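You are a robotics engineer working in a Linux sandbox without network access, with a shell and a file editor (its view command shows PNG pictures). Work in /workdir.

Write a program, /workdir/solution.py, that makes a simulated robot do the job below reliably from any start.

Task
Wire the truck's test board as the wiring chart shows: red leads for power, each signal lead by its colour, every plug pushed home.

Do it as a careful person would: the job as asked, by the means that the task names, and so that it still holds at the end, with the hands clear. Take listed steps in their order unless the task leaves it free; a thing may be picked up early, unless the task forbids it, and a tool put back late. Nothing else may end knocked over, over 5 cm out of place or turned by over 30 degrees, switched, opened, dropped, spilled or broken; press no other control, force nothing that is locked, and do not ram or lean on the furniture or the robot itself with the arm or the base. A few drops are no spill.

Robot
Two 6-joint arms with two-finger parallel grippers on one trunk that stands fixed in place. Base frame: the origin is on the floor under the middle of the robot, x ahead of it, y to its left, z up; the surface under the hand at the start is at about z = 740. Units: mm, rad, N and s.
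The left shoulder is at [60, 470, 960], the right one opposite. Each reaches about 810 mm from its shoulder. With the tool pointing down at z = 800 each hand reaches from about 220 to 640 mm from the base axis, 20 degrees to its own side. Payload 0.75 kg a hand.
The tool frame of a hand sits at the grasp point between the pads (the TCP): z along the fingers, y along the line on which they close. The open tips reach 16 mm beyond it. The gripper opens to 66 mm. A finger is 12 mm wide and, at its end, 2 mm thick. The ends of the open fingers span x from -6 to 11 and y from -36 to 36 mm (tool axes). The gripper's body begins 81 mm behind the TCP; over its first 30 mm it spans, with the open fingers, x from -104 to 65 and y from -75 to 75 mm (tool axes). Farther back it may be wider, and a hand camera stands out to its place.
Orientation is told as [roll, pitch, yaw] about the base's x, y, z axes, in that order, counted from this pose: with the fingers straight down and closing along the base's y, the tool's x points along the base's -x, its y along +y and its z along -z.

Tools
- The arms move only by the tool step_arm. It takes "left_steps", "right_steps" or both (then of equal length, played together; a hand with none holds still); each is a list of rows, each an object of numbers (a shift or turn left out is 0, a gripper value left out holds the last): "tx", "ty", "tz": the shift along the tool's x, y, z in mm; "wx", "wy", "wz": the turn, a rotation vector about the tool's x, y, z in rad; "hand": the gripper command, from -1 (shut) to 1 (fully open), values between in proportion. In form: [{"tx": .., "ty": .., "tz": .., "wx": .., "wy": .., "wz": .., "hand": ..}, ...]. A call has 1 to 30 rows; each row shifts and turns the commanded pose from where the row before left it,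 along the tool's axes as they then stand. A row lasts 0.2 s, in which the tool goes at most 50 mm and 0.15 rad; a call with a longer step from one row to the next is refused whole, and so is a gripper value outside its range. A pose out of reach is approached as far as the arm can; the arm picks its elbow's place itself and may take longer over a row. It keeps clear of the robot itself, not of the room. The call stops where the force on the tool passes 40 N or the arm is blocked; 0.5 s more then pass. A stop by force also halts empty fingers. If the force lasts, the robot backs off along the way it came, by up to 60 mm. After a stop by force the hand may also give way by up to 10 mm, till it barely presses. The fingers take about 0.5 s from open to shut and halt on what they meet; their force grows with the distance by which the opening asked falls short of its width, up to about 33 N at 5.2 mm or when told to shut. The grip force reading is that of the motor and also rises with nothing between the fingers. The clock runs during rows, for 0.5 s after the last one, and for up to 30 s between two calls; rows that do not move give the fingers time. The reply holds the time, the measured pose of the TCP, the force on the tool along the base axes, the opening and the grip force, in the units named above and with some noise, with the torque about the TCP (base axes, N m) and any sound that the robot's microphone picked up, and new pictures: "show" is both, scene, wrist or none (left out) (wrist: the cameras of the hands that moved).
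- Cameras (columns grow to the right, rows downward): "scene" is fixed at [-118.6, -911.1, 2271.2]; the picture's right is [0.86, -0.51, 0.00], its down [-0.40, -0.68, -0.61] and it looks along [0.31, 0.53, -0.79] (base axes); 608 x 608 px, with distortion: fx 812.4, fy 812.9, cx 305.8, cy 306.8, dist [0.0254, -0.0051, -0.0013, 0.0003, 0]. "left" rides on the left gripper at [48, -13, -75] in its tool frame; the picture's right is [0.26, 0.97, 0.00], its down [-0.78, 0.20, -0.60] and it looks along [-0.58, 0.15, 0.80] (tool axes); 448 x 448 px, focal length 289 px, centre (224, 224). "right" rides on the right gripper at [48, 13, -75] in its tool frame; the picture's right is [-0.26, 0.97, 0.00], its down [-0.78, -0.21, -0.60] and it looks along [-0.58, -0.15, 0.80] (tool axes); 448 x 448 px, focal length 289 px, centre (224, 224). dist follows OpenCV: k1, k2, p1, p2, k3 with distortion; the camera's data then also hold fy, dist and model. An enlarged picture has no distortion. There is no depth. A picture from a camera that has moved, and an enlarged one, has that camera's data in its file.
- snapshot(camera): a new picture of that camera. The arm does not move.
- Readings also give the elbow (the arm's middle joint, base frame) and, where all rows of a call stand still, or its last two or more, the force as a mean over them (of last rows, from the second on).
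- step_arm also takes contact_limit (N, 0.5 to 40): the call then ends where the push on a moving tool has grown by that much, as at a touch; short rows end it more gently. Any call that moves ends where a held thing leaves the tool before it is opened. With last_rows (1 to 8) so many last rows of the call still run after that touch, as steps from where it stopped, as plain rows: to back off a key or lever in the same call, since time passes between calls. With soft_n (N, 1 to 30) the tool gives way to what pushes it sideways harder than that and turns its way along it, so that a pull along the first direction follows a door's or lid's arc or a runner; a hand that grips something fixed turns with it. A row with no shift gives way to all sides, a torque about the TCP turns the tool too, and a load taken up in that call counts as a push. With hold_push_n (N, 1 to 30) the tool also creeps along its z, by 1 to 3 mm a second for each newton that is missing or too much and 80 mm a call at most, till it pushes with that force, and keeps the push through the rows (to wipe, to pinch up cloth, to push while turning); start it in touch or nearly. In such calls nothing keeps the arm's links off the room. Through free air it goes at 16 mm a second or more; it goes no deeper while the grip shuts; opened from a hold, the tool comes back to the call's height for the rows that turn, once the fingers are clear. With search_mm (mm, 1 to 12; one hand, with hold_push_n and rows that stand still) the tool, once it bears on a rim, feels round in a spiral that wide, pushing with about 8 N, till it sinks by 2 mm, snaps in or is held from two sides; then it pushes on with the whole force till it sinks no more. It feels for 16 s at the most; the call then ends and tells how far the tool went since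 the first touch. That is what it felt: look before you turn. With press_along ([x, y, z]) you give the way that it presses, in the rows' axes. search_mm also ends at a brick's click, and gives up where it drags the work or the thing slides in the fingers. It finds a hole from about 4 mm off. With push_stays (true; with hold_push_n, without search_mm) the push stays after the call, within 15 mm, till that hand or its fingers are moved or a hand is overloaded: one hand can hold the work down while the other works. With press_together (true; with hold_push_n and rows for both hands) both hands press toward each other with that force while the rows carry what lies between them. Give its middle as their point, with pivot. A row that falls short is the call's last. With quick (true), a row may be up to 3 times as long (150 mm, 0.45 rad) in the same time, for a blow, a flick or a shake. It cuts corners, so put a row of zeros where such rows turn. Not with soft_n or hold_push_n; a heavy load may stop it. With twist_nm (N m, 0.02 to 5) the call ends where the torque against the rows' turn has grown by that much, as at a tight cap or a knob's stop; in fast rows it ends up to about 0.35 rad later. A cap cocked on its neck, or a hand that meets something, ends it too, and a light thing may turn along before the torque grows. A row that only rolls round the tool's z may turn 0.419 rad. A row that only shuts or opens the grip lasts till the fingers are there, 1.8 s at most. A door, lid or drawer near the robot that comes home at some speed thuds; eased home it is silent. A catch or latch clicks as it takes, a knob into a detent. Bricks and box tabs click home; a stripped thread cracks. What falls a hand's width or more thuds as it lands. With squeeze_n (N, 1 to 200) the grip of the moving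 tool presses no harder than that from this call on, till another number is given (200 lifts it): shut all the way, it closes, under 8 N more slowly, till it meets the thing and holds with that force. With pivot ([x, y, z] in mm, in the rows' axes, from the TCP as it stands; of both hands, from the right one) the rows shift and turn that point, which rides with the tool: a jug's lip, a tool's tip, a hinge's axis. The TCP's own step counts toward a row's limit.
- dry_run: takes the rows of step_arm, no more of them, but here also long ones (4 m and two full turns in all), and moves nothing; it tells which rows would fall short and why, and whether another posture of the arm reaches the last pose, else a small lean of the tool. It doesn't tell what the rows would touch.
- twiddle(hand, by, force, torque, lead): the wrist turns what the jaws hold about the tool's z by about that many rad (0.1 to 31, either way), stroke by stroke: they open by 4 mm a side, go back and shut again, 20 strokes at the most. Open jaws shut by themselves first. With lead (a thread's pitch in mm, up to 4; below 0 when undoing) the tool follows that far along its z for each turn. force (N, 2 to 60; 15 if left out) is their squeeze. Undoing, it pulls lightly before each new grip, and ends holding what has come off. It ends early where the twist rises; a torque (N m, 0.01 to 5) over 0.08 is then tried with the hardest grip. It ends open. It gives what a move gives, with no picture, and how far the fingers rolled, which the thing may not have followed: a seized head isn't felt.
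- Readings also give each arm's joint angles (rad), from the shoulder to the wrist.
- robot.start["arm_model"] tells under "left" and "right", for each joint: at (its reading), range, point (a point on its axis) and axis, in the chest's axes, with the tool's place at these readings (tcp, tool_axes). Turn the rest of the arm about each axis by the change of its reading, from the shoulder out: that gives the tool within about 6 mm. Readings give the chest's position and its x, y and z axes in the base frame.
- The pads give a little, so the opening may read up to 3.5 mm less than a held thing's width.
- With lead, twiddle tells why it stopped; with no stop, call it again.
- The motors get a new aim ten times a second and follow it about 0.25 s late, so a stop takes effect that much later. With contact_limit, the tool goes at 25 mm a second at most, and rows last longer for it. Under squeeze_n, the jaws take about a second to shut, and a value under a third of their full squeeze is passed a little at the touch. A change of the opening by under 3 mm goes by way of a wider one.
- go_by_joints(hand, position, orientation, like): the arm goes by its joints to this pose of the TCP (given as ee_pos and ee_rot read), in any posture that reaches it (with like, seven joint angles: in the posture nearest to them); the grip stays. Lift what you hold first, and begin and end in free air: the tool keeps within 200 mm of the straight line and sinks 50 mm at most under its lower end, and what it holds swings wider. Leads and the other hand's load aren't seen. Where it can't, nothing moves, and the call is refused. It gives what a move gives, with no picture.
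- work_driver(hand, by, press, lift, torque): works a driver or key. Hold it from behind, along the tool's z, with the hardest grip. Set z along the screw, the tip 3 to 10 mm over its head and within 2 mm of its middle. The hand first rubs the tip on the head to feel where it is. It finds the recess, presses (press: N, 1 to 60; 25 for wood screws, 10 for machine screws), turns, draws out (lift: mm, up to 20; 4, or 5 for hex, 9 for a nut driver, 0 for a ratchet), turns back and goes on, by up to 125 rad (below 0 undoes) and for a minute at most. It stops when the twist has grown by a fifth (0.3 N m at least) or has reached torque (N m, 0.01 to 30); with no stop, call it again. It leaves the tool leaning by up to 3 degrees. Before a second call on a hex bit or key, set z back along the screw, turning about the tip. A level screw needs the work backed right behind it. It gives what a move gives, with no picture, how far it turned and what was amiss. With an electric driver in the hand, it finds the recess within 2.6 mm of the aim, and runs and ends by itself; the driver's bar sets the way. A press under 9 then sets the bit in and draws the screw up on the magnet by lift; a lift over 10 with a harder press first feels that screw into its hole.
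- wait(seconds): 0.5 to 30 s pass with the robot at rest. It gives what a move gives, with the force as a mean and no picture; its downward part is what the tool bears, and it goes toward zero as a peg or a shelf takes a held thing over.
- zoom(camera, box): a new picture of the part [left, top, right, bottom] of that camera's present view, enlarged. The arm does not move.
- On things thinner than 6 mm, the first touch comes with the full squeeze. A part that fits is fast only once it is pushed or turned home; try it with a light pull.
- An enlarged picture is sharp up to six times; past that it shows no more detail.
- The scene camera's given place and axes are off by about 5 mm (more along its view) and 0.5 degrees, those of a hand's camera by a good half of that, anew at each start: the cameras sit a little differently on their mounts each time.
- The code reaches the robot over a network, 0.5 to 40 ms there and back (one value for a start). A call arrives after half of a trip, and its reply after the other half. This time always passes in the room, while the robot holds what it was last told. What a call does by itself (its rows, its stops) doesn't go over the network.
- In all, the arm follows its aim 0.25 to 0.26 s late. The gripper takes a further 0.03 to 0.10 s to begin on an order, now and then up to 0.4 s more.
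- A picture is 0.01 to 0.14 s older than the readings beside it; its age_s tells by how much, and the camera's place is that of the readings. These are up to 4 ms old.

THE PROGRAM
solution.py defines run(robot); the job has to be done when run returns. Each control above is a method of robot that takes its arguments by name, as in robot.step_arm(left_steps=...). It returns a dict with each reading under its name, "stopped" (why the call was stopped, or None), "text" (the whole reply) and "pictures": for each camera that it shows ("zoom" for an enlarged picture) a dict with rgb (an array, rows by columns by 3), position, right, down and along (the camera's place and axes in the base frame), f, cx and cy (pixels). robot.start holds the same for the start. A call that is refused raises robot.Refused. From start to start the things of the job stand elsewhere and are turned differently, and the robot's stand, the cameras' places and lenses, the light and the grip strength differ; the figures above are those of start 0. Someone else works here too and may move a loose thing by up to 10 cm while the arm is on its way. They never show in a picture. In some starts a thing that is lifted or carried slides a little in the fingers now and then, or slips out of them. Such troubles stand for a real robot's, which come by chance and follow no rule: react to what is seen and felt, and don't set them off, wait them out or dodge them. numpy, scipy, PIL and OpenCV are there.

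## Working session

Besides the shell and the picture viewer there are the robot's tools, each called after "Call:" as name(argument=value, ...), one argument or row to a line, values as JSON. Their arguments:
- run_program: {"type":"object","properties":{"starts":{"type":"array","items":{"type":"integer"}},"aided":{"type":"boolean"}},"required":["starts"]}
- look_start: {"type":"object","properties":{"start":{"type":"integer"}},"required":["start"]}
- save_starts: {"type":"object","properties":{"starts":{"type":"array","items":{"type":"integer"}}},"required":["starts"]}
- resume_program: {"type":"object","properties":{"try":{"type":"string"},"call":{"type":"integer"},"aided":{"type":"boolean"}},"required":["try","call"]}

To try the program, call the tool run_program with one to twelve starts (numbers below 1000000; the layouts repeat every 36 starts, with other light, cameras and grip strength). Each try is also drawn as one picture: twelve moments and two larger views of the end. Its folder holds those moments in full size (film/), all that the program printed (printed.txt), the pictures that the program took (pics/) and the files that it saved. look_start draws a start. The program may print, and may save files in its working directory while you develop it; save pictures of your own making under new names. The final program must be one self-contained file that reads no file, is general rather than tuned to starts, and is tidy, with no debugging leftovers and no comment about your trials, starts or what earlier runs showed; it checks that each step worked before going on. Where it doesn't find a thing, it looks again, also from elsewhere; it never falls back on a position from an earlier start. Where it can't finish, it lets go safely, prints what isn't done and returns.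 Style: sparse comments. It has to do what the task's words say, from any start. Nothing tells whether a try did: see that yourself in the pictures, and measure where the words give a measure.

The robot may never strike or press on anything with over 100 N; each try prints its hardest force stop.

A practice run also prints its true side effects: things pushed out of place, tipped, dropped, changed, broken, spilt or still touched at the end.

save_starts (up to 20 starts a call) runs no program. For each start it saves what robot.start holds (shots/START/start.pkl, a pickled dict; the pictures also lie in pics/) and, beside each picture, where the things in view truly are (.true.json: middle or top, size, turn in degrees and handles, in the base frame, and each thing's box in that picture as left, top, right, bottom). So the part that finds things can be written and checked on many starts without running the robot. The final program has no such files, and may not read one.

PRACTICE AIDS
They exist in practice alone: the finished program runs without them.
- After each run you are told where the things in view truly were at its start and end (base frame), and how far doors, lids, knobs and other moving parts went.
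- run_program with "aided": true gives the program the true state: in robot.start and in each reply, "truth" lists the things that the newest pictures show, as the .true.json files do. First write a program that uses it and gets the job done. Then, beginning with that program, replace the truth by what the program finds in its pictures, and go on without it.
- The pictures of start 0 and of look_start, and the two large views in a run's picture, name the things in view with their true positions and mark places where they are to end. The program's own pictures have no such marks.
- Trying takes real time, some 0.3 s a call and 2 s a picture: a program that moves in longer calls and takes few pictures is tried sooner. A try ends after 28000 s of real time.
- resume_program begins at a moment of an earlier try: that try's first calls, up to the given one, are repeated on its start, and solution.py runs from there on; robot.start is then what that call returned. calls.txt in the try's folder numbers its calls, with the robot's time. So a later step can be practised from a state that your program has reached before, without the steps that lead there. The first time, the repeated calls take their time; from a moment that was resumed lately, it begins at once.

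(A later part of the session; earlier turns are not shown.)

```bash
cd /workdir; cat dev/p2_plugs.py
```

```text
# ---------------------------------------------------------------- plugs

def ring(x, radius, count=12):
    angles = np.arange(count) * 2 * np.pi / count
    return np.c_[np.full(count, x), radius * np.cos(angles), radius * np.sin(angles)]


def block(back, front, y, z, bevel=0.4):
    corners = [(back, y - bevel, z - bevel), (back + bevel, y, z - bevel), (back + bevel, y - bevel, z),
               (front, y - bevel, z - bevel), (front - bevel, y, z - bevel), (front - bevel, y - bevel, z)]
    return np.array([(a, b * s, c * t) for a, b, c in corners for s in (1, -1) for t in (1, -1)])


class Shape:
    """A plug in its own frame: the origin is the middle of the body and x points into the socket.

    `entry` is the push (N) by which its tip is surely in a hole that it has met.
    """

    def __init__(self, body, nose, sleeve_radius, width, grips, entry):
        self.shoulder, self.tip = body[:, 0].max(), nose[:, 0].max()
        self.tail, self.rest = -self.shoulder - 9, body[:, 2].max()
        sleeve = np.vstack([ring(-self.shoulder, sleeve_radius), ring(self.tail, sleeve_radius)])
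        self.solids, self.width, self.grips, self.entry = [body, nose, sleeve], width, grips, entry

    def fills(self, opening):
        """Tells whether the shut fingers read as they do with the plug squarely between them."""
        return self.grips[0] < opening < self.grips[1]


POWER = Shape(block(-10, 10, 7.87, 4.27), block(8, 18, 5.9, 2.8), 3.1, 16.0, (13.9, 16.0), 15)
SIGNAL = Shape(np.vstack([ring(-11, 5.1, 6), ring(-10.1, 6, 6), ring(10.1, 6, 6), ring(11, 5.1, 6)]),
               np.vstack([ring(11, 1.8), ring(23.3, 1.8), ring(24.5, 1.25), ring(25, 0.4)]), 2.7, 10.4, (8.4, 11.3), 9)

# For each colour: where it lies in the plane of hues, and the mix of channels in which it stands out.
HUES = {'yellow': (0.24, 0.71), 'red': (0.70, 0.37), 'orange': (0.48, 0.53), 'green': (-0.57, 0.06),
        'blue': (-0.25, -0.62), 'purple': (0.33, -0.41)}
DARK = (-0.33, -0.34, -0.33)
MIXES = {'yellow': (0, 1, -1), 'orange': (0.6, 0.2, -0.8), 'green': (-1.5, 2, -0.5), 'blue': (-0.7, -0.3, 1),
         'purple': (0.8, -1.8, 1), 'black': DARK}


def shape_of(colour):
    return POWER if colour == 'yellow' else SIGNAL


def plug_outline(view, shape, M, spacing):
    """Points on a plug's outline (in its own frame), their outward normals in the picture and their parts."""
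    flats = [view.project(apply(M, solid)) for solid in shape.solids]
    hulls = [cv2.convexHull(uv.astype(np.float32), returnPoints=False)[:, 0] for uv in flats]
    sides = [unit(uv[np.roll(hull, -1)] - uv[hull])[:, ::-1] * [1, -1] for uv, hull in zip(flats, hulls)]
    from_behind = apply(inverse(M), view.cam[:3, 3])[0] < -shape.shoulder
    points, normals, parts = [], [], []
    for k, (solid, uv, hull) in enumerate(zip(shape.solids, flats, hulls)):
        ends = np.roll(hull, -1)
        reach = np.r_[0, np.cumsum(np.linalg.norm(uv[ends] - uv[hull], axis=1))]
        along = np.arange(spacing / 2, reach[-1], spacing)
        edge = np.searchsorted(reach, along) - 1
        share = ((along - reach[edge]) / np.diff(reach)[edge])[:, None]
        at = solid[hull[edge]] * (1 - share) + solid[ends[edge]] * share
        here = view.project(apply(M, at))
        keep = (at[:, 0] > shape.tail + 0.1) & (apply(M, at)[:, 0] < -0.5)
        for other in range(3):
            if other != k and not (k == 2 and from_behind):
                outside = np.einsum('nij,ij->ni', here[:, None] - flats[other][hulls[other]], sides[other])
                keep &= outside.max(1) > 0.3 * spacing
        if k == 2:
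            keep &= at[:, 0] < -shape.shoulder - 0.1
        if k != 1 or shape is POWER:
            points.append(at[keep])
            normals.append(sides[k][edge[keep]])
            parts.append(np.full(keep.sum(), k))
    return np.vstack(points), np.vstack(normals), np.concatenate(parts)


def fit_plug(view, colour, start, spread, reaches=(3.0, 2.0, 1.2, 0.7, 0.5)):
    """Fits a plug to its outline. `spread` is the doubt about `start`, along and about its own axes.

    Returns the pose and the share of the outline in sight that fits.
    """
    shape, M = shape_of(colour), start
    frame = np.kron(np.eye(2), start[:3, :3])
    prior = frame @ np.diag(1 / np.array(spread, float) ** 2) @ frame.T
    images = view.mixed(MIXES[colour]), view.mixed(DARK)
    scale = view.f / max(apply(inverse(view.cam), M[:3, 3])[2], 30.0)
    blur = max(0.8, 0.15 * scale)
    share = 0.0
    for reach in reaches:
        points, normals, parts = plug_outline(view, shape, M, max(0.8 * scale, 1.5))
        if len(points) < 8:
            return M, 0.0
        points = apply(M, points)
        offsets = np.arange(-reach * scale - 2 * blur, reach * scale + 2 * blur, blur / 2)
        spots = view.project(points)[:, None] + normals[:, None] * offsets[:, None]
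        profile = np.where(parts[:, None] == 2, sample(images[1], spots), sample(images[0], spots))
        response = -gaussian_filter1d(profile, 2, order=1, mode='nearest') * 5
        middle = np.isfinite(response[:, len(offsets) // 2])
        place, height = strongest(np.nan_to_num(response) * np.exp(-0.5 * (offsets / offsets[0]) ** 2), offsets)
        seen = middle & (height > 0.07)
        pull = np.einsum('ni,nij->nj', normals, view.motion(points))
        J = np.hstack([pull, np.cross(points - M[:3, 3], pull)])[seen]
        noise = np.hypot(0.3 * reach * scale, 0.3)
        step, _, misfit = robust_fit(J, place[seen], noise, gap(start, M), prior)
        M = nudge(M, step)
        share = np.sum(misfit < 1.5) / (middle.sum() + 5)
    return M, share


def seek_plug(view, colour, guess, spread, strides):
    """Fits a plug; where the fit is poor, it starts anew from a stride away along and about the plug's axes."""
    M, share = fit_plug(view, colour, guess, spread)
    if share < (0.45 if colour == 'black' else 0.72):
        spread = np.maximum(spread, 0.6 * np.array(strides))
        for step in itertools.product(*[sorted({-stride, 0, stride}) for stride in strides]):
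            other, value = fit_plug(view, colour, guess @ pose(turn(step[3:]), step[:3]), spread, (2.5, 1.5, 0.8, 0.5))
            M, share = (other, value) if value > max(share + 0.1, 0.5) else (M, share)
    return M, share


def colour_maps(even):
    """How much each pixel of a white-balanced picture is of each lead's colour, from 0 to 1."""
    r, g, b = np.moveaxis(even, -1, 0)
    top = np.maximum(even.max(-1), 0.25)
    u, v = (r - g) / top, ((r + g) / 2 - b) / top
    strength, hue = np.hypot(u, v), np.arctan2(v, u)
    maps = {}
    for name, (hue_u, hue_v) in HUES.items():
        width = 0.2 if name in ('yellow', 'orange', 'red') else 0.4
        near = np.clip(2 - 2 * np.abs(wrap(hue - np.arctan2(hue_v, hue_u))) / width / 1.2, 0, 1)
        maps[name] = near * np.clip((strength / np.hypot(hue_u, hue_v) - 0.35) / 0.3, 0, 1)
    maps['black'] = np.clip((0.55 - top) / 0.15, 0, 1) * np.clip((0.4 - strength) / 0.15, 0, 1)
    return maps


def patch(xs, ys, step):
    return np.array([(x, y, 0) for x in np.arange(xs[0], xs[1] + 0.1, step) for y in np.arange(ys[0], ys[1] + 0.1, step)])


class Chart:
    """Pictures laid flat on a level, at one point a millimetre, and their colour maps."""

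    def __init__(self, middle, half, level):
        xs, ys = (np.arange(m - h, m + h) for m, h in zip(middle, half))
        self.grid = np.stack(np.meshgrid(xs, ys, [level], indexing='ij'), -1)[:, :, 0]
        self.even, self.eyes = np.full((2,) + self.grid.shape, np.nan, np.float32)

    def enter(self, *views):
        """Takes over what the views show near their middle, and farther out where nothing is charted."""
        for view in views:
            even = sample(view.masked(view.balanced()), view.project(self.grid))
            central = np.abs(self.grid[..., 1] - view.cam[1, 3]) < 210
            shown = cv2.erode(np.uint8(np.isfinite(even[..., 0])), np.ones((5, 5))) > 0
            new = shown & (central | np.isnan(self.even[..., 0]))
            self.even[new], self.eyes[new] = even[new], view.cam[:3, 3]
        self.seen = np.isfinite(self.even[..., 0])
        self.maps = colour_maps(np.nan_to_num(self.even, nan=1.0))
        return self

    def erase(self, low, high):
        self.even[(self.grid[..., 1] > low) & (self.grid[..., 1] < high)] = np.nan

    def at(self, image, points):
        return sample(image, (points[..., :2] - self.grid[0, 0, :2])[..., ::-1])

    def share(self, colour, points):
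        return np.nan_to_num(self.at(self.maps[colour], points))

    def taken(self, points):
        """How much of anything lies on the table at the points."""
        return np.max([self.share(colour, points) for colour in self.maps], 0) * on_table(points, 3)

    def near(self, points, radius):
        """Marks what lies within a radius of any of the points."""
        mask = np.zeros(self.seen.shape, np.uint8)
        for row, column in (points - self.grid[0, 0, :2]).astype(int).tolist():
            cv2.circle(mask, (column, row), radius, 1, -1)
        return mask > 0

    def room(self, mask):
        """The distance from each point to what the mask marks."""
        return cv2.distanceTransform(np.uint8(~mask), cv2.DIST_L2, 3)

    def least(self, image, points):
        return np.nan_to_num(self.at(image, points)).min(-1)

    def charted(self, points):
        """Where points above the chart's level appear on it."""
        eyes = self.at(self.eyes, points)
        shift = (points - eyes) * (self.grid[0, 0, 2] - points[:, 2:]) / (points - eyes)[:, 2:]
        return (points + np.nan_to_num(shift))[:, :2]


def on_table(points, margin):
    x, y = points[..., 0], points[..., 1]
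    return (x < -8) & (x > TABLE_FRONT + margin) & (np.abs(y) < TABLE_SIDE - margin)


def cable_of(colour):
    return 'red' if colour == 'yellow' else colour


def find_plugs(chart, colour, least):
    """The plugs of a colour that lie on the table, as (score, pose), the best first. A clear one scores 1.5."""
    shape = shape_of(colour)
    own, dark = chart.maps[colour], chart.maps['black']
    cable = cv2.dilate(chart.maps[cable_of(colour)], np.ones((3, 3)))
    spots = np.argwhere((cv2.blur(own, (9, 9)) > 0.5) & on_table(chart.grid, 12 if colour == 'black' else 0))
    if not len(spots):
        return []
    spots = spots[np.unique(spots // 2, axis=0, return_index=True)[1]]
    side, front, back = (6.5, 16, -9) if shape is POWER else (4, 10, -10)
    body = [(x, y * side) for x in np.linspace(back, min(front, 9), 7) for y in (-1, -0.4, 0.4, 1)]
    body += [(x, y) for x in np.arange(12, front + 1, 4) for y in (-4, 0, 4)]
    around = [(x, y * (side + 6)) for x in (-10, -5, 0, 5, 10) for y in (-1, 1)]
    around += [(x, y * side) for x in (back - 7, front + 7) for y in (-1.3, 1.3)]
    parts = [(own, body, 1.0), (own, around, -0.6), (dark, [(x, 0) for x in (-14, -16, -18)], 0.25),
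             (cable, [(x, 0) for x in (-25, -28, -31, -34)], 0.3), (own, [(x, 0) for x in (27, 30, 33)], -0.1)]
    headings = np.arange(36) * np.pi / 18
    turns = np.array([turn(Z * heading)[:2, :2] for heading in headings])
    places, scores = chart.grid[tuple(spots.T)], 0
    for image, points, weight in parts:
        points = places[:, None, None, :2] + np.einsum('hij,nj->hni', turns, np.array(points, float))
        scores = scores + weight * np.nan_to_num(chart.at(image, points)).mean(2)
    scores[places[:, :1] - 26 * np.cos(headings) > -8] = 0
    best, found = scores.max(1), []
    while best.max() > least + 0.15 * (colour == 'black'):
        k = best.argmax()
        M = pose(turn(Z * headings[scores[k].argmax()]), places[k])
        found.append((best[k], M))
        along, across, _ = apply(inverse(M), places).T
        best[(along > back - 17) & (along < front + 8) & (np.abs(across) < side + 5)] = 0
    return found


# ---------------------------------------------------------------- cables

LEAD = 308.0
STRIDE = 4.0


def cable_end(chart, plug):
    """Where a plug's cable leaves it and its heading there, as they appear on the chart."""
    near, far = chart.charted(apply(plug.pose, np.array([0, -10])[:, None] * X + plug.shape.tail * X))
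    return np.r_[near, np.arctan2(*(far - near)[::-1])]


def resampled(path, count):
    reach = np.r_[0, np.cumsum(np.linalg.norm(np.diff(path, axis=0), axis=1))]
    return np.array([np.interp(np.linspace(0, reach[-1], count), reach, column) for column in path.T]).T


def follow_cable(chart, miss, start, ends):
    """The best smooth runs, as long as a lead, from one cable end to each of the others, as (cost, path).

    The run to its own end is the one that may stop anywhere.
    """
    bends = np.array([-0.34, -0.22, -0.12, -0.05, 0, 0.05, 0.12, 0.22, 0.34])
    paths, heading, curve, cost = start[None, None, :2], start[2:], np.zeros(1), np.zeros(1)
    best = [(np.inf, None)] * len(ends)
    for length in np.arange(STRIDE, LEAD * 1.25, STRIDE):
        stiffness = 0.25 if length < 10 else 1.0
        cost = (cost[:, None] + stiffness * (10 * bends ** 2 + 25 * (bends - curve[:, None]) ** 2)).ravel()
        curve, heading = np.tile(bends, len(paths)), (heading[:, None] + bends).ravel()
        place = np.repeat(paths[:, -1], len(bends), 0) + STRIDE * np.c_[np.cos(heading), np.sin(heading)]
        cost += np.nan_to_num(chart.at(miss, place), nan=2.0)
        order = np.argsort(cost)[:4000]
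        order = order[cost[order] < cost[order[0]] + 30]
        cells = np.c_[place[order] // 2, heading[order] // 0.16] @ [1e7, 1e3, 1]
        order = order[np.sort(np.unique(cells, return_index=True)[1])[:900]]
        paths = np.hstack([paths[order // len(bends)], place[order, None]])
        heading, curve, cost = heading[order], curve[order], cost[order]
        for k, end in enumerate(ends if length > LEAD * 0.75 else ()):
            total = cost * LEAD / length + ((length - LEAD) / 12) ** 2
            if (end != start).any():
                total += ((paths[:, -1] - end[:2]) ** 2).sum(1) / 9 + (wrap(heading - end[2] - np.pi) / 0.4) ** 2
            if total.min() < best[k][0]:
                best[k] = total.min(), paths[total.argmin()]
    return best


def cable_misses(chart, colour):
    """For each point of the chart, how much speaks against a cable of this colour running through it."""
    own = np.minimum(cv2.GaussianBlur(chart.maps[colour], (0, 0), 1.0) / (0.8 if colour == 'red' else 0.6), 1)
    covered = np.max([image for name, image in chart.maps.items() if name != colour], 0)
    covered = np.maximum(cv2.dilate(covered, np.ones((3, 3))), ~chart.seen)
    return np.minimum(3.5 * (1 - own), 3.5 - 2.2 * covered).astype(np.float32)


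def pairings(costs, left, single=40.0):
    """The cheapest way to pair up the numbers in `left`: its cost and its pairs."""
    @functools.cache
    def best(rest):
        if not rest:
            return 0.0, ()
        first, rest = rest[0], rest[1:]
        options = [(best(rest)[0] + single, best(rest)[1])]
        for k, other in enumerate(rest):
            cost, pairs = best(rest[:k] + rest[k + 1:])
            options.append((cost + costs[first, other], pairs + ((first, other),)))
        return min(options)

    return best(tuple(left))


class Plug:
    def __init__(self, colour, pose):
        self.colour, self.shape, self.pose = colour, shape_of(colour), pose
        self.mate = self.socket = None
        self.score = self.clutter = 0


class Lead:
    """A lead as charted. `path` runs a millimetre a step from its first plug, which is the plugged one if any."""

    def __init__(self, plugs, cost, path):
        if plugs[-1].socket is not None and len(plugs) == 2:
            plugs, path = plugs[::-1], path[::-1]
        self.plugs, self.cost, self.colour, self.shape = plugs, cost, plugs[0].colour, plugs[0].shape
        self.loose = [plug for plug in plugs if plug.socket is None]
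        self.socket, self.riders = plugs[0].socket, set()
        self.path = gaussian_filter1d(resampled(path, int(LEAD) + 1), 2, axis=0, mode='nearest')
        self.line, self.along, self.middle = self.path, unit(np.gradient(self.path, axis=0)), self.path[int(LEAD) // 2]
        self.winding = np.sum(wrap(np.diff(np.arctan2(self.along[:, 1], self.along[:, 0]))))
        self.colours = [cable_of(self.colour)] * len(self.path)
        xs = np.arange(self.shape.tail, self.shape.shoulder + 4)
        for plug in self.loose:
            self.line = np.vstack([self.line, apply(plug.pose, xs[:, None] * X)[:, :2]])
            self.colours += [self.colour if x > -self.shape.shoulder else 'black' for x in xs]
        self.marks = np.vstack([self.path[::10]] + [plug.pose[:2, 3] for plug in self.loose])

    def unbroken(self, chart, k, near):
        """How even the cable looks around a point, along the stretch that `near` marks."""
        steps = np.flatnonzero(near[:len(self.path)] & (np.abs(np.arange(len(self.path)) - k) < 12))
        along = self.along[steps, None]
        points = self.path[steps, None] + along[..., ::-1] * [1, -1] * np.array([-0.7, 0, 0.7])[:, None]
        change = chart.at(chart.even, points + 0.8 * along) - chart.at(chart.even, points - 0.8 * along)
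        return -np.log(np.nansum(change ** 2) + 0.01)

    def lies_on(self, chart, other):
        """Above zero if this lead lies on the other where they cross, below zero if it lies under it."""
        apart = np.linalg.norm(self.line[:, None] - other.line, axis=2)
        nearest, votes = apart.min(1), 0.0
        for i in np.flatnonzero((nearest < 0.8) & (nearest == minimum_filter1d(nearest, 25))):
            j = apart[i].argmin()
            if self.colours[i] != other.colours[j]:
                spot = self.line[max(i - 1, 0):i + 2]
                votes += np.mean(chart.share(self.colours[i], spot) - chart.share(other.colours[j], spot))
            else:
                votes += np.tanh(self.unbroken(chart, i, nearest < 3) - other.unbroken(chart, j, apart.min(0) < 3))
        return votes


def find_leads(chart, plugs):
    """Joins plugs of one colour into leads, by the run of the cables and by what was known before."""
    miss, ends = cable_misses(chart, cable_of(plugs[0].colour)), np.array([cable_end(chart, plug) for plug in plugs])
    runs = [follow_cable(chart, miss, end, ends) for end in ends]
    traced = np.array([[cost for cost, _ in row] for row in runs])
    costs = np.minimum(traced, 90)
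    costs = 0.7 * np.minimum(costs, costs.T) + 0.3 * np.maximum(costs, costs.T)
    for (i, a), (j, b) in itertools.permutations(enumerate(plugs), 2):
        along, across, _ = apply(inverse(a.pose), b.pose[:3, 3])
        loose = (a.socket is None) + (b.socket is None)
        abreast = loose == 2 and abs(along) < 8 and 34 < abs(across) < 50 and a.pose[:3, 0] @ b.pose[:3, 0] > 0.96
        parted = loose == 1 and a.mate not in plugs and b.mate not in plugs
        costs[i, j] -= 25 * (a.mate is b or a.shape is SIGNAL) + 15 * parted + 10 * abreast
        costs[i, j] += 100 * (not loose or np.hypot(along, across) > LEAD + 50)
    leads, single = [], set(range(len(plugs)))
    for i, j in pairings(costs, range(len(plugs)))[1]:
        i, j = (i, j) if traced[i, j] < traced[j, i] else (j, i)
        plugs[i].mate, plugs[j].mate = plugs[j], plugs[i]
        leads.append(Lead([plugs[i], plugs[j]], *runs[i][j]))
        single -= {i, j}
    return leads + [Lead([plugs[i]], *runs[i][i]) for i in single]
```

```bash
cd /workdir; cat dev/p3_task.py
```

```text
# ---------------------------------------------------------------- planning

WIRING = [('yellow', 0, 3), ('yellow', 1, 5), ('yellow', 2, 4), ('yellow', 6, 8), ('yellow', 7, 9),
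          ('black', 10, 13), ('purple', 11, 12), ('blue', 14, 17), ('green', 15, 18), ('orange', 16, 19)]
COLOUR_AT = {k: colour for colour, *sockets in WIRING for k in sockets}
PARTNER = {k: a + b - k for _, a, b in WIRING for k in (a, b)}
LEANS = np.radians(np.arange(5, 51, 5))
TALL = 75.0
HOVER = 50.0
CARRY = 35.0
BULK = np.array([(x, y, z) for x in (-104, -60, -20, 20, 65) for y in (-75, -38, 0, 38, 75) for z in (-81, -111)])

# How a plug goes in: `grasp` is the hand's pose in the plug's frame, `slant` the plug's turn in the socket
# and `twist` the angle by which the closing fingers turn it on the table.
Plan = collections.namedtuple('Plan', 'cost arm grasp slant twist', defaults=(None, None, (0, 0, 0), 0))
# How a cable is pinched: at a step of its path, the hand turned by `yaw` and the plugs lying toward `heading`.
Pinch = collections.namedtuple('Pinch', 'cost arm step yaw heading')
# A lead to plug in: the first plug and its socket, the leads to be moved before and the area to be kept clear.
Goal = collections.namedtuple('Goal', 'cost lead plug socket movers area')


def seat(shape, socket, depth=None, slant=(0, 0, 0)):
    """The pose of a plug whose tip is so deep in a socket; pushed home if no depth is given."""
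    depth = shape.tip - shape.shoulder if depth is None else depth
    return pose(turn(slant), (depth, socket_y(socket), 0)) @ pose(np.eye(3), -shape.tip * X)


def lying(shape, x, y, heading):
    return pose(turn(Z * heading), (x, y, TABLE + shape.rest))


def twisted(place, angle):
    return place @ pose(turn(Z * angle), 0)


def grasp_of(shape, lean):
    """The pose of the hand in the frame of a plug that lies on the table."""
    along = (-1 - 20 * max(lean - 0.7, 0) if shape is POWER else 1) - 22 * np.tan(max(0.33 - lean, 0))
    return hand_at(np.array([along, 0, 5 * np.sin(lean) - shape.rest]), 0, lean)


def upright(place, height, yaw):
    return hand_at(np.r_[place, TABLE + height], yaw, 0)


def backed(hand, by):
    return shifted(hand, -by * hand[:3, 2])


def raised(hand, level=CARRY):
    return shifted(hand, max(level - apply(hand, TIPS)[2], 0) * Z)


def crowding(hand, opening):
    """Zero where the gripper is well clear of the board, infinite where it would touch."""
    blade = FINGER[0][:4] + np.linspace(0, 1, 5)[:, None, None] * (FINGER[0][[4, 6, 5, 7]] - FINGER[0][:4])
    fingers = np.vstack([finger_points(blade.reshape(-1, 3), side, opening) for side in (1, -1)])
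    x, _, z = apply(hand, fingers).T
    room = np.maximum(-x, z - TOP).min()
    x, _, z = apply(hand, BULK).T
    body = min(np.maximum(-x, z - TOP).min(), np.maximum(35 - x, z - TALL).min(), z.min() - TABLE, 130 - x.max())
    return np.inf if min(room, body - 4) < 0 else max(3 - room, 0) + max(15 - body, 0) / 3


def awkwardness(arm, hand, opening):
    """Grows as a pose nears the arm's limits or the board."""
    cost = arm.strain(hand)
    return cost + crowding(hand, opening) if cost < np.inf else cost


def stooping(arm, hand, shape):
    """How awkward it is to come down on a plug with open fingers."""
    cost = awkwardness(arm, hand, shape.width + 10)
    return cost + arm.strain(backed(hand, HOVER)) / 2 if cost < np.inf else cost


def reaching(arm, hand):
    """The pose, tipped about the fingertips if the arm cannot stretch that far or come that near."""
    tips, board = apply(hand, TIPS), arm.calibration.board()
    axis = Y if apply(board, tips)[0] < 275 else unit(np.cross(tips - apply(inverse(board), arm.shoulder), Z))
    best, least = hand, np.inf
    for angle in np.arange(0, 0.6, 0.08):
        R = turn(axis * angle) @ hand[:3, :3]
        strain = arm.strain(pose(R, tips - R @ TIPS))
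        if strain < least - 0.3:
            best, least = pose(R, tips - R @ TIPS), strain
        if strain < 0.5:
            break
    return best


def alike(A, B):
    return np.linalg.norm((A - B)[:2, 3]) < 12 and abs(wrap(heading_of(A) - heading_of(B))) < 0.5


def loop_of(socket):
    """The outline of the lead that will hang from a socket."""
    middle, half = socket_y((socket + PARTNER[socket]) / 2), abs(socket - PARTNER[socket]) * PITCH / 2
    t = np.linspace(-1, 1, 11)
    return np.c_[(0.42 * half - 172) * (1 - t ** 4), middle + half * t]


def sprung(shape, x, y, socket):
    """How far the cable turns a loose plug outward when its mate is in a socket."""
    aside = np.sign(PARTNER[socket] - socket) * (socket_y(socket) - y)
    return np.radians(0.15 * aside - 0.42 * x - 8 if shape is POWER else 0.25 * aside - 0.55 * x - 45)


def trailing(place, socket):
    """Where a loose plug is likely to lie once its mate is in a socket."""
    shape, side, (x, y) = shape_of(COLOUR_AT[socket]), np.sign(PARTNER[socket] - socket), place[:2, 3]
    heading = -side * max(-side * heading_of(place), sprung(shape, x, y, socket))
    if shape is POWER and x < -45:
        push = max(70 - side * (socket_y(socket) - y), 0) / 2
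        x, y = 0.92 * x + push, y - side * push
    return lying(shape, x, y, heading)


def overhang(points, sockets):
    """One for points under the plugs in these sockets or their raised cables, zero for those well clear."""
    apart = np.abs(points[..., 1, None] - socket_y(np.array(list(sockets)))).min(-1, initial=np.inf)
    return np.clip((points[..., 0] + 92) / 20, 0, 1) * np.clip((32 - apart) / 14, 0, 1)


def within(points, outline, margin):
    """Tells whether any of a set of points lies within a margin of the outline's hull."""
    sides = ConvexHull(outline).equations
    return (points @ sides[:, :2].T + sides[:, 2]).max(-1).min(-1) < margin


def beside(xs, ys):
    """Points on both sides of the x axis."""
    return np.vstack([patch(xs, ys, 1), patch(xs, ys, 1) * [1, -1, 1]])


def clutter_at(chart, plug):
    """How much lies beside a plug or, worse, on it."""
    side = plug.shape.width / 2
    top, middle = (apply(plug.pose, beside(xs, (0.5, side - 2.7))) for xs in ((-6, 16), (-5, 7)))
    cover = sum(chart.share(colour, middle if colour == 'black' else top).mean()
                for colour in chart.maps if colour != plug.colour)
    return 15 * chart.taken(apply(plug.pose, beside((-9, 9), (side + 3, side + 9)))).mean() + 50 * cover


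def seating(view, colour, socket):
    """The pose of the plug in a socket and how well the picture bears it out."""
    shape = shape_of(colour)
    starts = [shifted(seat(shape, socket), -out * X) for out in np.arange(0, shape.tip - shape.shoulder + 1, 4)]
    fits = [fit_plug(view, colour, start, (3, 0.7, 0.5, 0.05, 0.06, 0.1), (1.6, 1.0, 0.7, 0.5)) for start in starts]
    M, share = max(fits, key=lambda fit: fit[1] + 0.01 * fit[0][0, 3])
    note('  seat', socket, '%.2f' % share, gap(M, starts[0]) * [1, 1, 1, 57, 57, 57])  #D
    return M, share


def carriage(lead, pinch, spot):
    """The hand's poses that lift a pinched lead till its plugs hang free, and those that lay it down on a spot.

    It comes down on an arc that keeps the cable taut, so that the plugs tip over and lie straight.
    """
    start, toward = lead.path[pinch.step], lead.path[[0, -1]].mean(0) - lead.path[pinch.step]
    leg = min(max(pinch.step, LEAD - pinch.step), 175) - 12
    reach, yaw = leg + 44, pinch.yaw + wrap(spot[2] - pinch.heading)
    ahead = np.array([np.cos(spot[2]), np.sin(spot[2])])
    end = spot[:2] - (leg + (19 if lead.shape is POWER else 5)) * ahead
    top = np.minimum(start + 0.55 * toward, (-125, np.inf))
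    up = [upright(start, 10, pinch.yaw), upright(start + 0.25 * (top - start), 0.55 * reach + 15, pinch.yaw),
          upright(top, reach + 28, pinch.yaw)]
    arc = [(end + (1.3 * reach - 32) * (1 - np.cos(angle)) * ahead, reach * np.sin(angle))
           for angle in np.radians([74, 62, 48, 32, 16, 0])]
    arc = [(arc[0][0], reach + 28)] + arc[:-1] + [(end, 3.5)]
    down = [upright(place, height, yaw) for place, height in arc]
    return [reaching(pinch.arm, hand) for hand in up], [reaching(pinch.arm, hand) for hand in down]


class Planner:
    """Knows what lies where and chooses what to do next."""

    def __init__(self, arms):
        self.arms, self.chart = arms, Chart((-170, 0), (210, 540), TABLE + 5)
        self.home, self.loose, self.leads, self.ways = {}, [], [], {}
        self.attempts, self.refusals, self.berth = np.zeros((0, 2)), [], None
        self.undone, self.laid = collections.Counter(), collections.defaultdict(list)
        self.idle = self.restless = 0

    def take_stock(self):
        """Finds the loose plugs on the chart, the leads that they belong to and which of those lies on which."""
        before, self.loose, self.leads = self.loose, [], []
        for colour in MIXES:
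            wanted = sum(COLOUR_AT[k] == colour and k not in self.home for k in COLOUR_AT)
            plugs = []
            for score, M in find_plugs(self.chart, colour, 0.75)[:wanted] if wanted else ():
                known = [plug for plug in before if plug.colour == colour and alike(plug.pose, M) and plug not in plugs]
                plug = known[0] if known else Plug(colour, M)
                plug.pose, plug.score = M, score
                plug.clutter = clutter_at(self.chart, plug) + 25 * overhang(M[:2, 3], self.home)
                plugs.append(plug)
            self.loose += plugs
            plugs += [plug for k, plug in self.home.items() if plug.colour == colour and PARTNER[k] not in self.home]
            self.leads += find_leads(self.chart, plugs) if plugs else []
        for a, b in itertools.combinations(self.leads, 2):
            votes = a.lies_on(self.chart, b)
            if votes:
                (b if votes > 0 else a).riders.add(a if votes > 0 else b)
        self.berth = self.chart.room(self.taken_without(self.leads))

    def taken_without(self, leads):
        """Marks what else lies on the table."""
        taken = self.chart.taken(self.chart.grid) > 0.5
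        for lead in leads:
            taken &= ~self.chart.near(lead.line, 5) & ~self.chart.near(lead.line[len(lead.path):], 15)
        return taken

    def attempt(self, place):
        self.attempts = np.vstack([self.attempts, place])

    def attempts_at(self, points, radius):
        """How often the fingers have gone for something here in vain."""
        return np.sum(np.linalg.norm(self.attempts[:, None] - points, axis=2).min(1, initial=np.inf) < radius)

    def ways_in(self, socket):
        """The ways to hold a plug while it goes into a socket, the best first. A slant toward the shoulder adds reach."""
        if socket not in self.ways:
            shape, ways = shape_of(COLOUR_AT[socket]), []
            slants = [(0.012, 0, 0.025), (0.025, 0, 0.05)] if shape is POWER else [(0.2, 0, 0), (0.4, 0, 0)]
            for arm, lean in itertools.product(self.arms, LEANS):
                grasp, options = grasp_of(shape, lean), []
                for extra, slant in zip((0, 1.5, 3), -arm.side * np.array([(0, 0, 0)] + slants)):
                    hand = seat(shape, socket, slant=slant) @ grasp
                    cost = 2 * arm.strain(hand) + crowding(hand, shape.width) + arm.strain(raised(shifted(hand, -35 * X)))
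                    options.append(Plan(cost + extra + ((lean - 0.52) / 0.3) ** 2, arm, grasp, slant))
                ways.append(min(options, key=lambda way: way.cost))
            ways.sort(key=lambda way: way.cost)
            self.ways[socket] = [way._replace(cost=way.cost - ways[0].cost) for way in ways if way.cost < np.inf]
        return self.ways[socket]

    def plan(self, place, socket):
        """The best way to take a plug from where it lies into a socket."""
        best, shape = Plan(np.inf), shape_of(COLOUR_AT[socket])
        for (extra, twist), way in itertools.product(((0, 0), (1.5, 0.2), (4, 0.38)), self.ways_in(socket)):
            cost, twist = way.cost + extra, -twist * np.sign(heading_of(place))
            if cost < best.cost:
                cost += stooping(way.arm, twisted(place, twist) @ way.grasp, shape)
                cost += 1.5 * sum(k == socket and grasp is way.grasp for k, grasp in self.refusals)
                best = way._replace(cost=cost, twist=twist) if cost < best.cost else best
        return best

    def outlook(self, place, socket):
        """How hard it will be to take a plug into a socket if it lies about so."""
        return sum(min(self.plan(twisted(place, off), socket).cost, 25) for off in (-0.25, 0.25)) / 2

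    def hardship(self, first, mate, bend, socket):
        """How hard it is to plug in both ends from these poses. The first must not pass over the other's cable.

        `bend` is the middle of the cable.
        """
        side, mouth = np.sign(PARTNER[socket] - socket), np.array([-30, socket_y(socket), 0])
        outward = side * unit(np.cross(Z, mate[:3, 3] - np.r_[bend, 0]))
        own, goal = ([first[:3, 3], mouth] - mate[:3, 3]) @ outward
        if min(own + 5, goal - 18, side * (mouth[1] - mate[1, 3]) - 18) < 0:
            return np.inf
        then = trailing(mate, socket)
        cost = max(np.linalg.norm((mate[:3, 3] - mouth)[:2]) - 200, 0) / 6 + 0.5 * gap(then, mate)[5] ** 2
        cost += (max(20 - self.chart.least(self.berth, apply(then, np.array([-8, 8])[:, None] * X)), 0) / 9) ** 2
        cost += 15 * overhang(then[:2, 3], [socket, *self.home]) + 6 * self.undone[socket]
        cost += self.plan(first, socket).cost if cost < 30 else 0
        return cost + 0.6 * self.outlook(then, PARTNER[socket]) if cost < 30 else cost

    def trouble(self, lead, plug, socket):
        """How hard it is to plug in a lead from where it lies, beginning with this plug."""
        if len(lead.plugs) < 2:
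            return np.inf
        cost = sum((1.0 if end is plug else 0.6) * (end.clutter + 6 * self.attempts_at(end.pose[:2, 3], 12))
                   for end in lead.loose)
        if lead.socket is not None:
            return cost + self.plan(plug.pose, socket).cost
        crossed = (lead.winding > 0) != ((plug is lead.plugs[0]) == (socket < PARTNER[socket]))
        cost += (14 if lead.shape is POWER else 7) * crossed
        return cost + self.hardship(plug.pose, plug.mate.pose, lead.middle, socket)

    def goals(self, lead):
        for socket in COLOUR_AT:
            free = COLOUR_AT[socket] == lead.colour and socket not in self.home
            if free and (PARTNER[socket] == lead.socket or lead.socket is None and PARTNER[socket] not in self.home):
                for plug in lead.loose or [None]:
                    yield plug, socket

    def choose(self):
        """The lead that can be plugged in after the fewest moves of itself and of others."""
        def piled(leads):
            more = set().union(leads, *[lead.riders for lead in leads])
            return more if more == leads else piled(more)

        goals = []
        for lead in self.leads:
            whole = lead.socket is None
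            bearable = (7 if whole else 15) + 3 * min(self.restless, 4 if whole else 1)
            others = [other for other in self.leads if other is not lead and other.socket is None
                      and (whole or lead not in other.riders)]
            for plug, socket in self.goals(lead):
                loop, trouble = loop_of(socket), self.trouble(lead, plug, socket)
                in_loop = {other for other in others if within(other.marks, loop, 22)}
                choices = [(bearable, in_loop | {lead}, loop)]
                if trouble < bearable:
                    swept = np.vstack([loop, lead.path])
                    if whole:
                        swept = np.vstack([swept, apply(trailing(plug.mate.pose, socket), 18 * X)[:2]])
                    in_sweep = {other for other in others if within(other.marks[-len(other.loose):], swept, 8)}
                    choices.append((trouble, in_loop | in_sweep, swept))
                for cost, movers, area in choices:
                    movers = {other for other in piled(movers | lead.riders) if other is lead or other in others}
                    movers -= set(others) if self.idle > 16 else set()
                    cost += sum(10 + 2 * self.attempts_at(other.path, 6) for other in movers)
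                    cost += abs(lead.path[-1, 1] - socket_y(socket)) / 200 - 200 * (not whole)
                    cost += 3 * sum(k in (socket, PARTNER[socket]) for k, _ in self.refusals)
                    goals.append(Goal(cost, lead, plug, socket, movers, area))
        return min(goals, key=lambda goal: goal.cost, default=None)

    def spots(self, lead, goal):
        """Places to lay a lead as (cost, (x, y, heading) of its plugs), the best first."""
        chart, whole = self.chart, lead.socket is None
        spots = np.array(list(itertools.product(np.arange(-290, -60, 10), np.arange(-480, 481, 10),
                                                np.arange(-4, 5) * 0.3)))
        cos, sin = np.cos(spots[:, 2:]), np.sin(spots[:, 2:])

        def laid(xs):
            x, y = np.array([(x, y * min((x + 162) / 22, 1) ** 0.5 * whole) for x in xs for y in (-22, 22)]).T
            return np.stack([spots[:, :1] + cos * x - sin * y, spots[:, 1:2] + sin * x + cos * y], -1)

        plugs, cable = laid((-15, 0, 15, 30)), laid(np.arange(-161 if whole else -70, -20, 7))
        marks = laid((-140, -70, 0) if whole else (0,))
        room = chart.room(self.taken_without([lead]) | ~chart.seen & on_table(chart.grid, 15))
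        loose = chart.near(np.vstack([np.zeros((0, 2))] + [other.line for other in self.leads if other is not lead]), 2)
        cost = (np.maximum(28 - chart.least(room, plugs), 0) / 6) ** 2
        cost += 7 * np.clip((12 - chart.least(chart.room(loose), cable)) / 10, 0, 1)
        cost += 100 * ~(on_table(plugs, 25).all(1) & on_table(cable, 20).all(1) & (plugs[..., 0] < -40).all(1))
        cost += 12 * overhang(plugs[:, 2:6], self.home).max(1) + np.maximum(np.abs(marks[..., 1]).max(1) - 450, 0) / 8
        own = [goal.socket] if lead is goal.lead else [socket for _, socket in self.goals(lead)]
        ends = socket_y(np.array([sorted((k, PARTNER[k] if whole else k)) for k in own]).reshape(-1, 2))
        astray = np.abs(spots[:, 1:2] - np.clip(spots[:, 1:2], ends[:, 1], ends[:, 0])).min(1, initial=1000)
        cost += astray / 200 + np.clip((astray - 30) / 15, 0, 14 if lead is goal.lead else 6)
        cost -= spots[:, 0] / 100 * (lead is goal.lead)
        pending = [a for _, a, b in WIRING if not {a, b} <= set(self.home)]
        blocked = sum(within(marks, loop_of(a), 28) for a in pending if lead.shape is POWER or a not in own)
        if lead is goal.lead and goal.movers == {lead}:
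            cost += 0.3 * blocked
        else:
            cost += 4 * np.minimum(blocked, 2) + 30 * within(marks, goal.area, 28) * (lead is not goal.lead)
        if whole:
            cost += 3 * spots[:, 2] ** 2
        else:
            outward = np.maximum(sprung(lead.shape, *spots.T[:2], lead.socket), 0)
            cost += 8 * (spots[:, 2] - outward * np.sign(lead.socket - goal.socket)) ** 2
            span = np.linalg.norm(cable[:, 0] - (-30, socket_y(lead.socket)), axis=1)
            cost += np.maximum(span - 190, 0) / 4 + np.maximum(50 - np.abs(spots[:, 1] - socket_y(lead.socket)), 0) / 6
        order = np.argsort(cost)
        return [(cost[k], spots[k]) for k in np.r_[order[:40], order[40:2400:12]]]

    def pinches(self, lead):
        """Ways to pinch a lead near its middle, the best first."""
        options = []
        for step in np.arange(14, 295, 10):
            place, along = lead.path[step], lead.along[step]
            frame = pose(turn(Z * np.arctan2(along[1], along[0])), np.r_[place, 0])
            cost = abs(step - LEAD / 2) / 10 + 5 * self.attempts_at(place, 8) + 100 * ~on_table(place, -14)
            cost += 25 * self.chart.taken(apply(frame, beside((-6, 6), (5, 11)))).mean()
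            cost += 20 * max(0.6 - self.chart.share(cable_of(lead.colour), lead.path[step - 5:step + 6]).mean(), 0)
            inward = np.sign(apply(inverse(frame), np.r_[lead.path[[0, -1]].mean(0), 0])[1])
            for arm, yaw in itertools.product(self.arms, heading_of(frame) + np.array([0, np.pi])):
                hand = reaching(arm, upright(place, 0, yaw))
                total = cost + awkwardness(arm, hand, 22) + np.abs(hand[2, :2]) @ (4, 16)
                options.append(Pinch(total, arm, step, yaw, heading_of(frame) + inward * np.pi / 2))
        return sorted((pinch for pinch in options if pinch.cost < 100), key=lambda pinch: pinch.cost)

    def prospect(self, lead, spot, sockets):
        """How hard a lead will be to plug in from a spot. If it has been laid out before, it keeps its bends."""
        there, earlier = lying(lead.shape, *spot), self.laid[sockets]
        plugs, bend = [there @ pose(np.eye(3), y * Y) for y in (22, -22)], apply(there, -160 * X)
        if earlier and len(lead.plugs) == 2:
            then = lying(lead.shape, *earlier[-1])
            if np.linalg.norm(apply(then, -160 * X)[:2] - lead.middle) < 50:
                move = there @ inverse(then)
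                plugs, bend = [move @ plug.pose for plug in lead.plugs], apply(move, np.r_[lead.middle, 0])
        cost = min(self.hardship(*plugs[::way], bend[:2], socket) for way in (1, -1) for socket in sockets)
        return min(cost, 20) + 4 * sum(np.linalg.norm((spot - other) * (1, 1, 150)) < 40 for other in earlier)

    def plan_shift(self, lead, goal):
        """The pinch and the spot for moving a whole lead, or None."""
        pinches, best, least = self.pinches(lead), None, 80.0
        pinches = [pinch for arm in self.arms for pinch in [p for p in pinches if p.arm is arm][:10]]
        sockets = frozenset((goal.socket, PARTNER[goal.socket]))
        for cost, spot in self.spots(lead, goal):
            if lead is goal.lead and any(cost + pinch.cost < least for pinch in pinches):
                cost += self.prospect(lead, spot, sockets)
            for pinch in pinches:
                if cost + pinch.cost < least:
                    up, down = carriage(lead, pinch, spot)
                    total = cost + pinch.cost + abs(wrap(spot[2] - pinch.heading))
                    total += (pinch.arm.strain(up[-1]) + pinch.arm.strain(down[0])) / 2
                    total += max(TABLE_FRONT + 40 - apply(down[-1], TIPS)[0], 0) / 4
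                    total += awkwardness(pinch.arm, down[-1], 16) if total < least else 0
                    if total < least and pinch.arm.turns_freely(up[-1], down[0]):
                        best, least = (pinch, spot), total
        note(' shift cost %.1f' % least); self.last = least  #D
        if best and lead is goal.lead:
            self.laid[sockets].append(best[1])
        return best

    def plan_move(self, plug, goal):
        """How to hold the loose plug of a half plugged lead and a better place for it, or None."""
        shape, best, least = plug.shape, None, 40.0
        if overhang(plug.pose[:2, 3], self.home) > 0.6:
            return None
        hindrance = plug.clutter / 3 + 6 * self.attempts_at(plug.pose[:2, 3], 12)
        holds = [Plan(hindrance + stooping(arm, plug.pose @ grasp, shape), arm, grasp)
                 for arm in self.arms for grasp in (grasp_of(shape, lean) for lean in LEANS[:7])]
        for cost, spot in self.spots(goal.lead, goal):
            place = lying(shape, *spot)
            cost += 1.5 * self.outlook(trailing(place, goal.lead.socket), goal.socket) if cost < least else 0
            for hold in holds:
                if hold.cost < 22 and cost + hold.cost < least:
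                    total = cost + hold.cost + stooping(hold.arm, place @ hold.grasp, shape)
                    if total < least and hold.arm.turns_freely(plug.pose @ hold.grasp, place @ hold.grasp):
                        best, least = (hold, place), total
        note(' move cost %.1f' % least); self.last = least  #D
        return best
```

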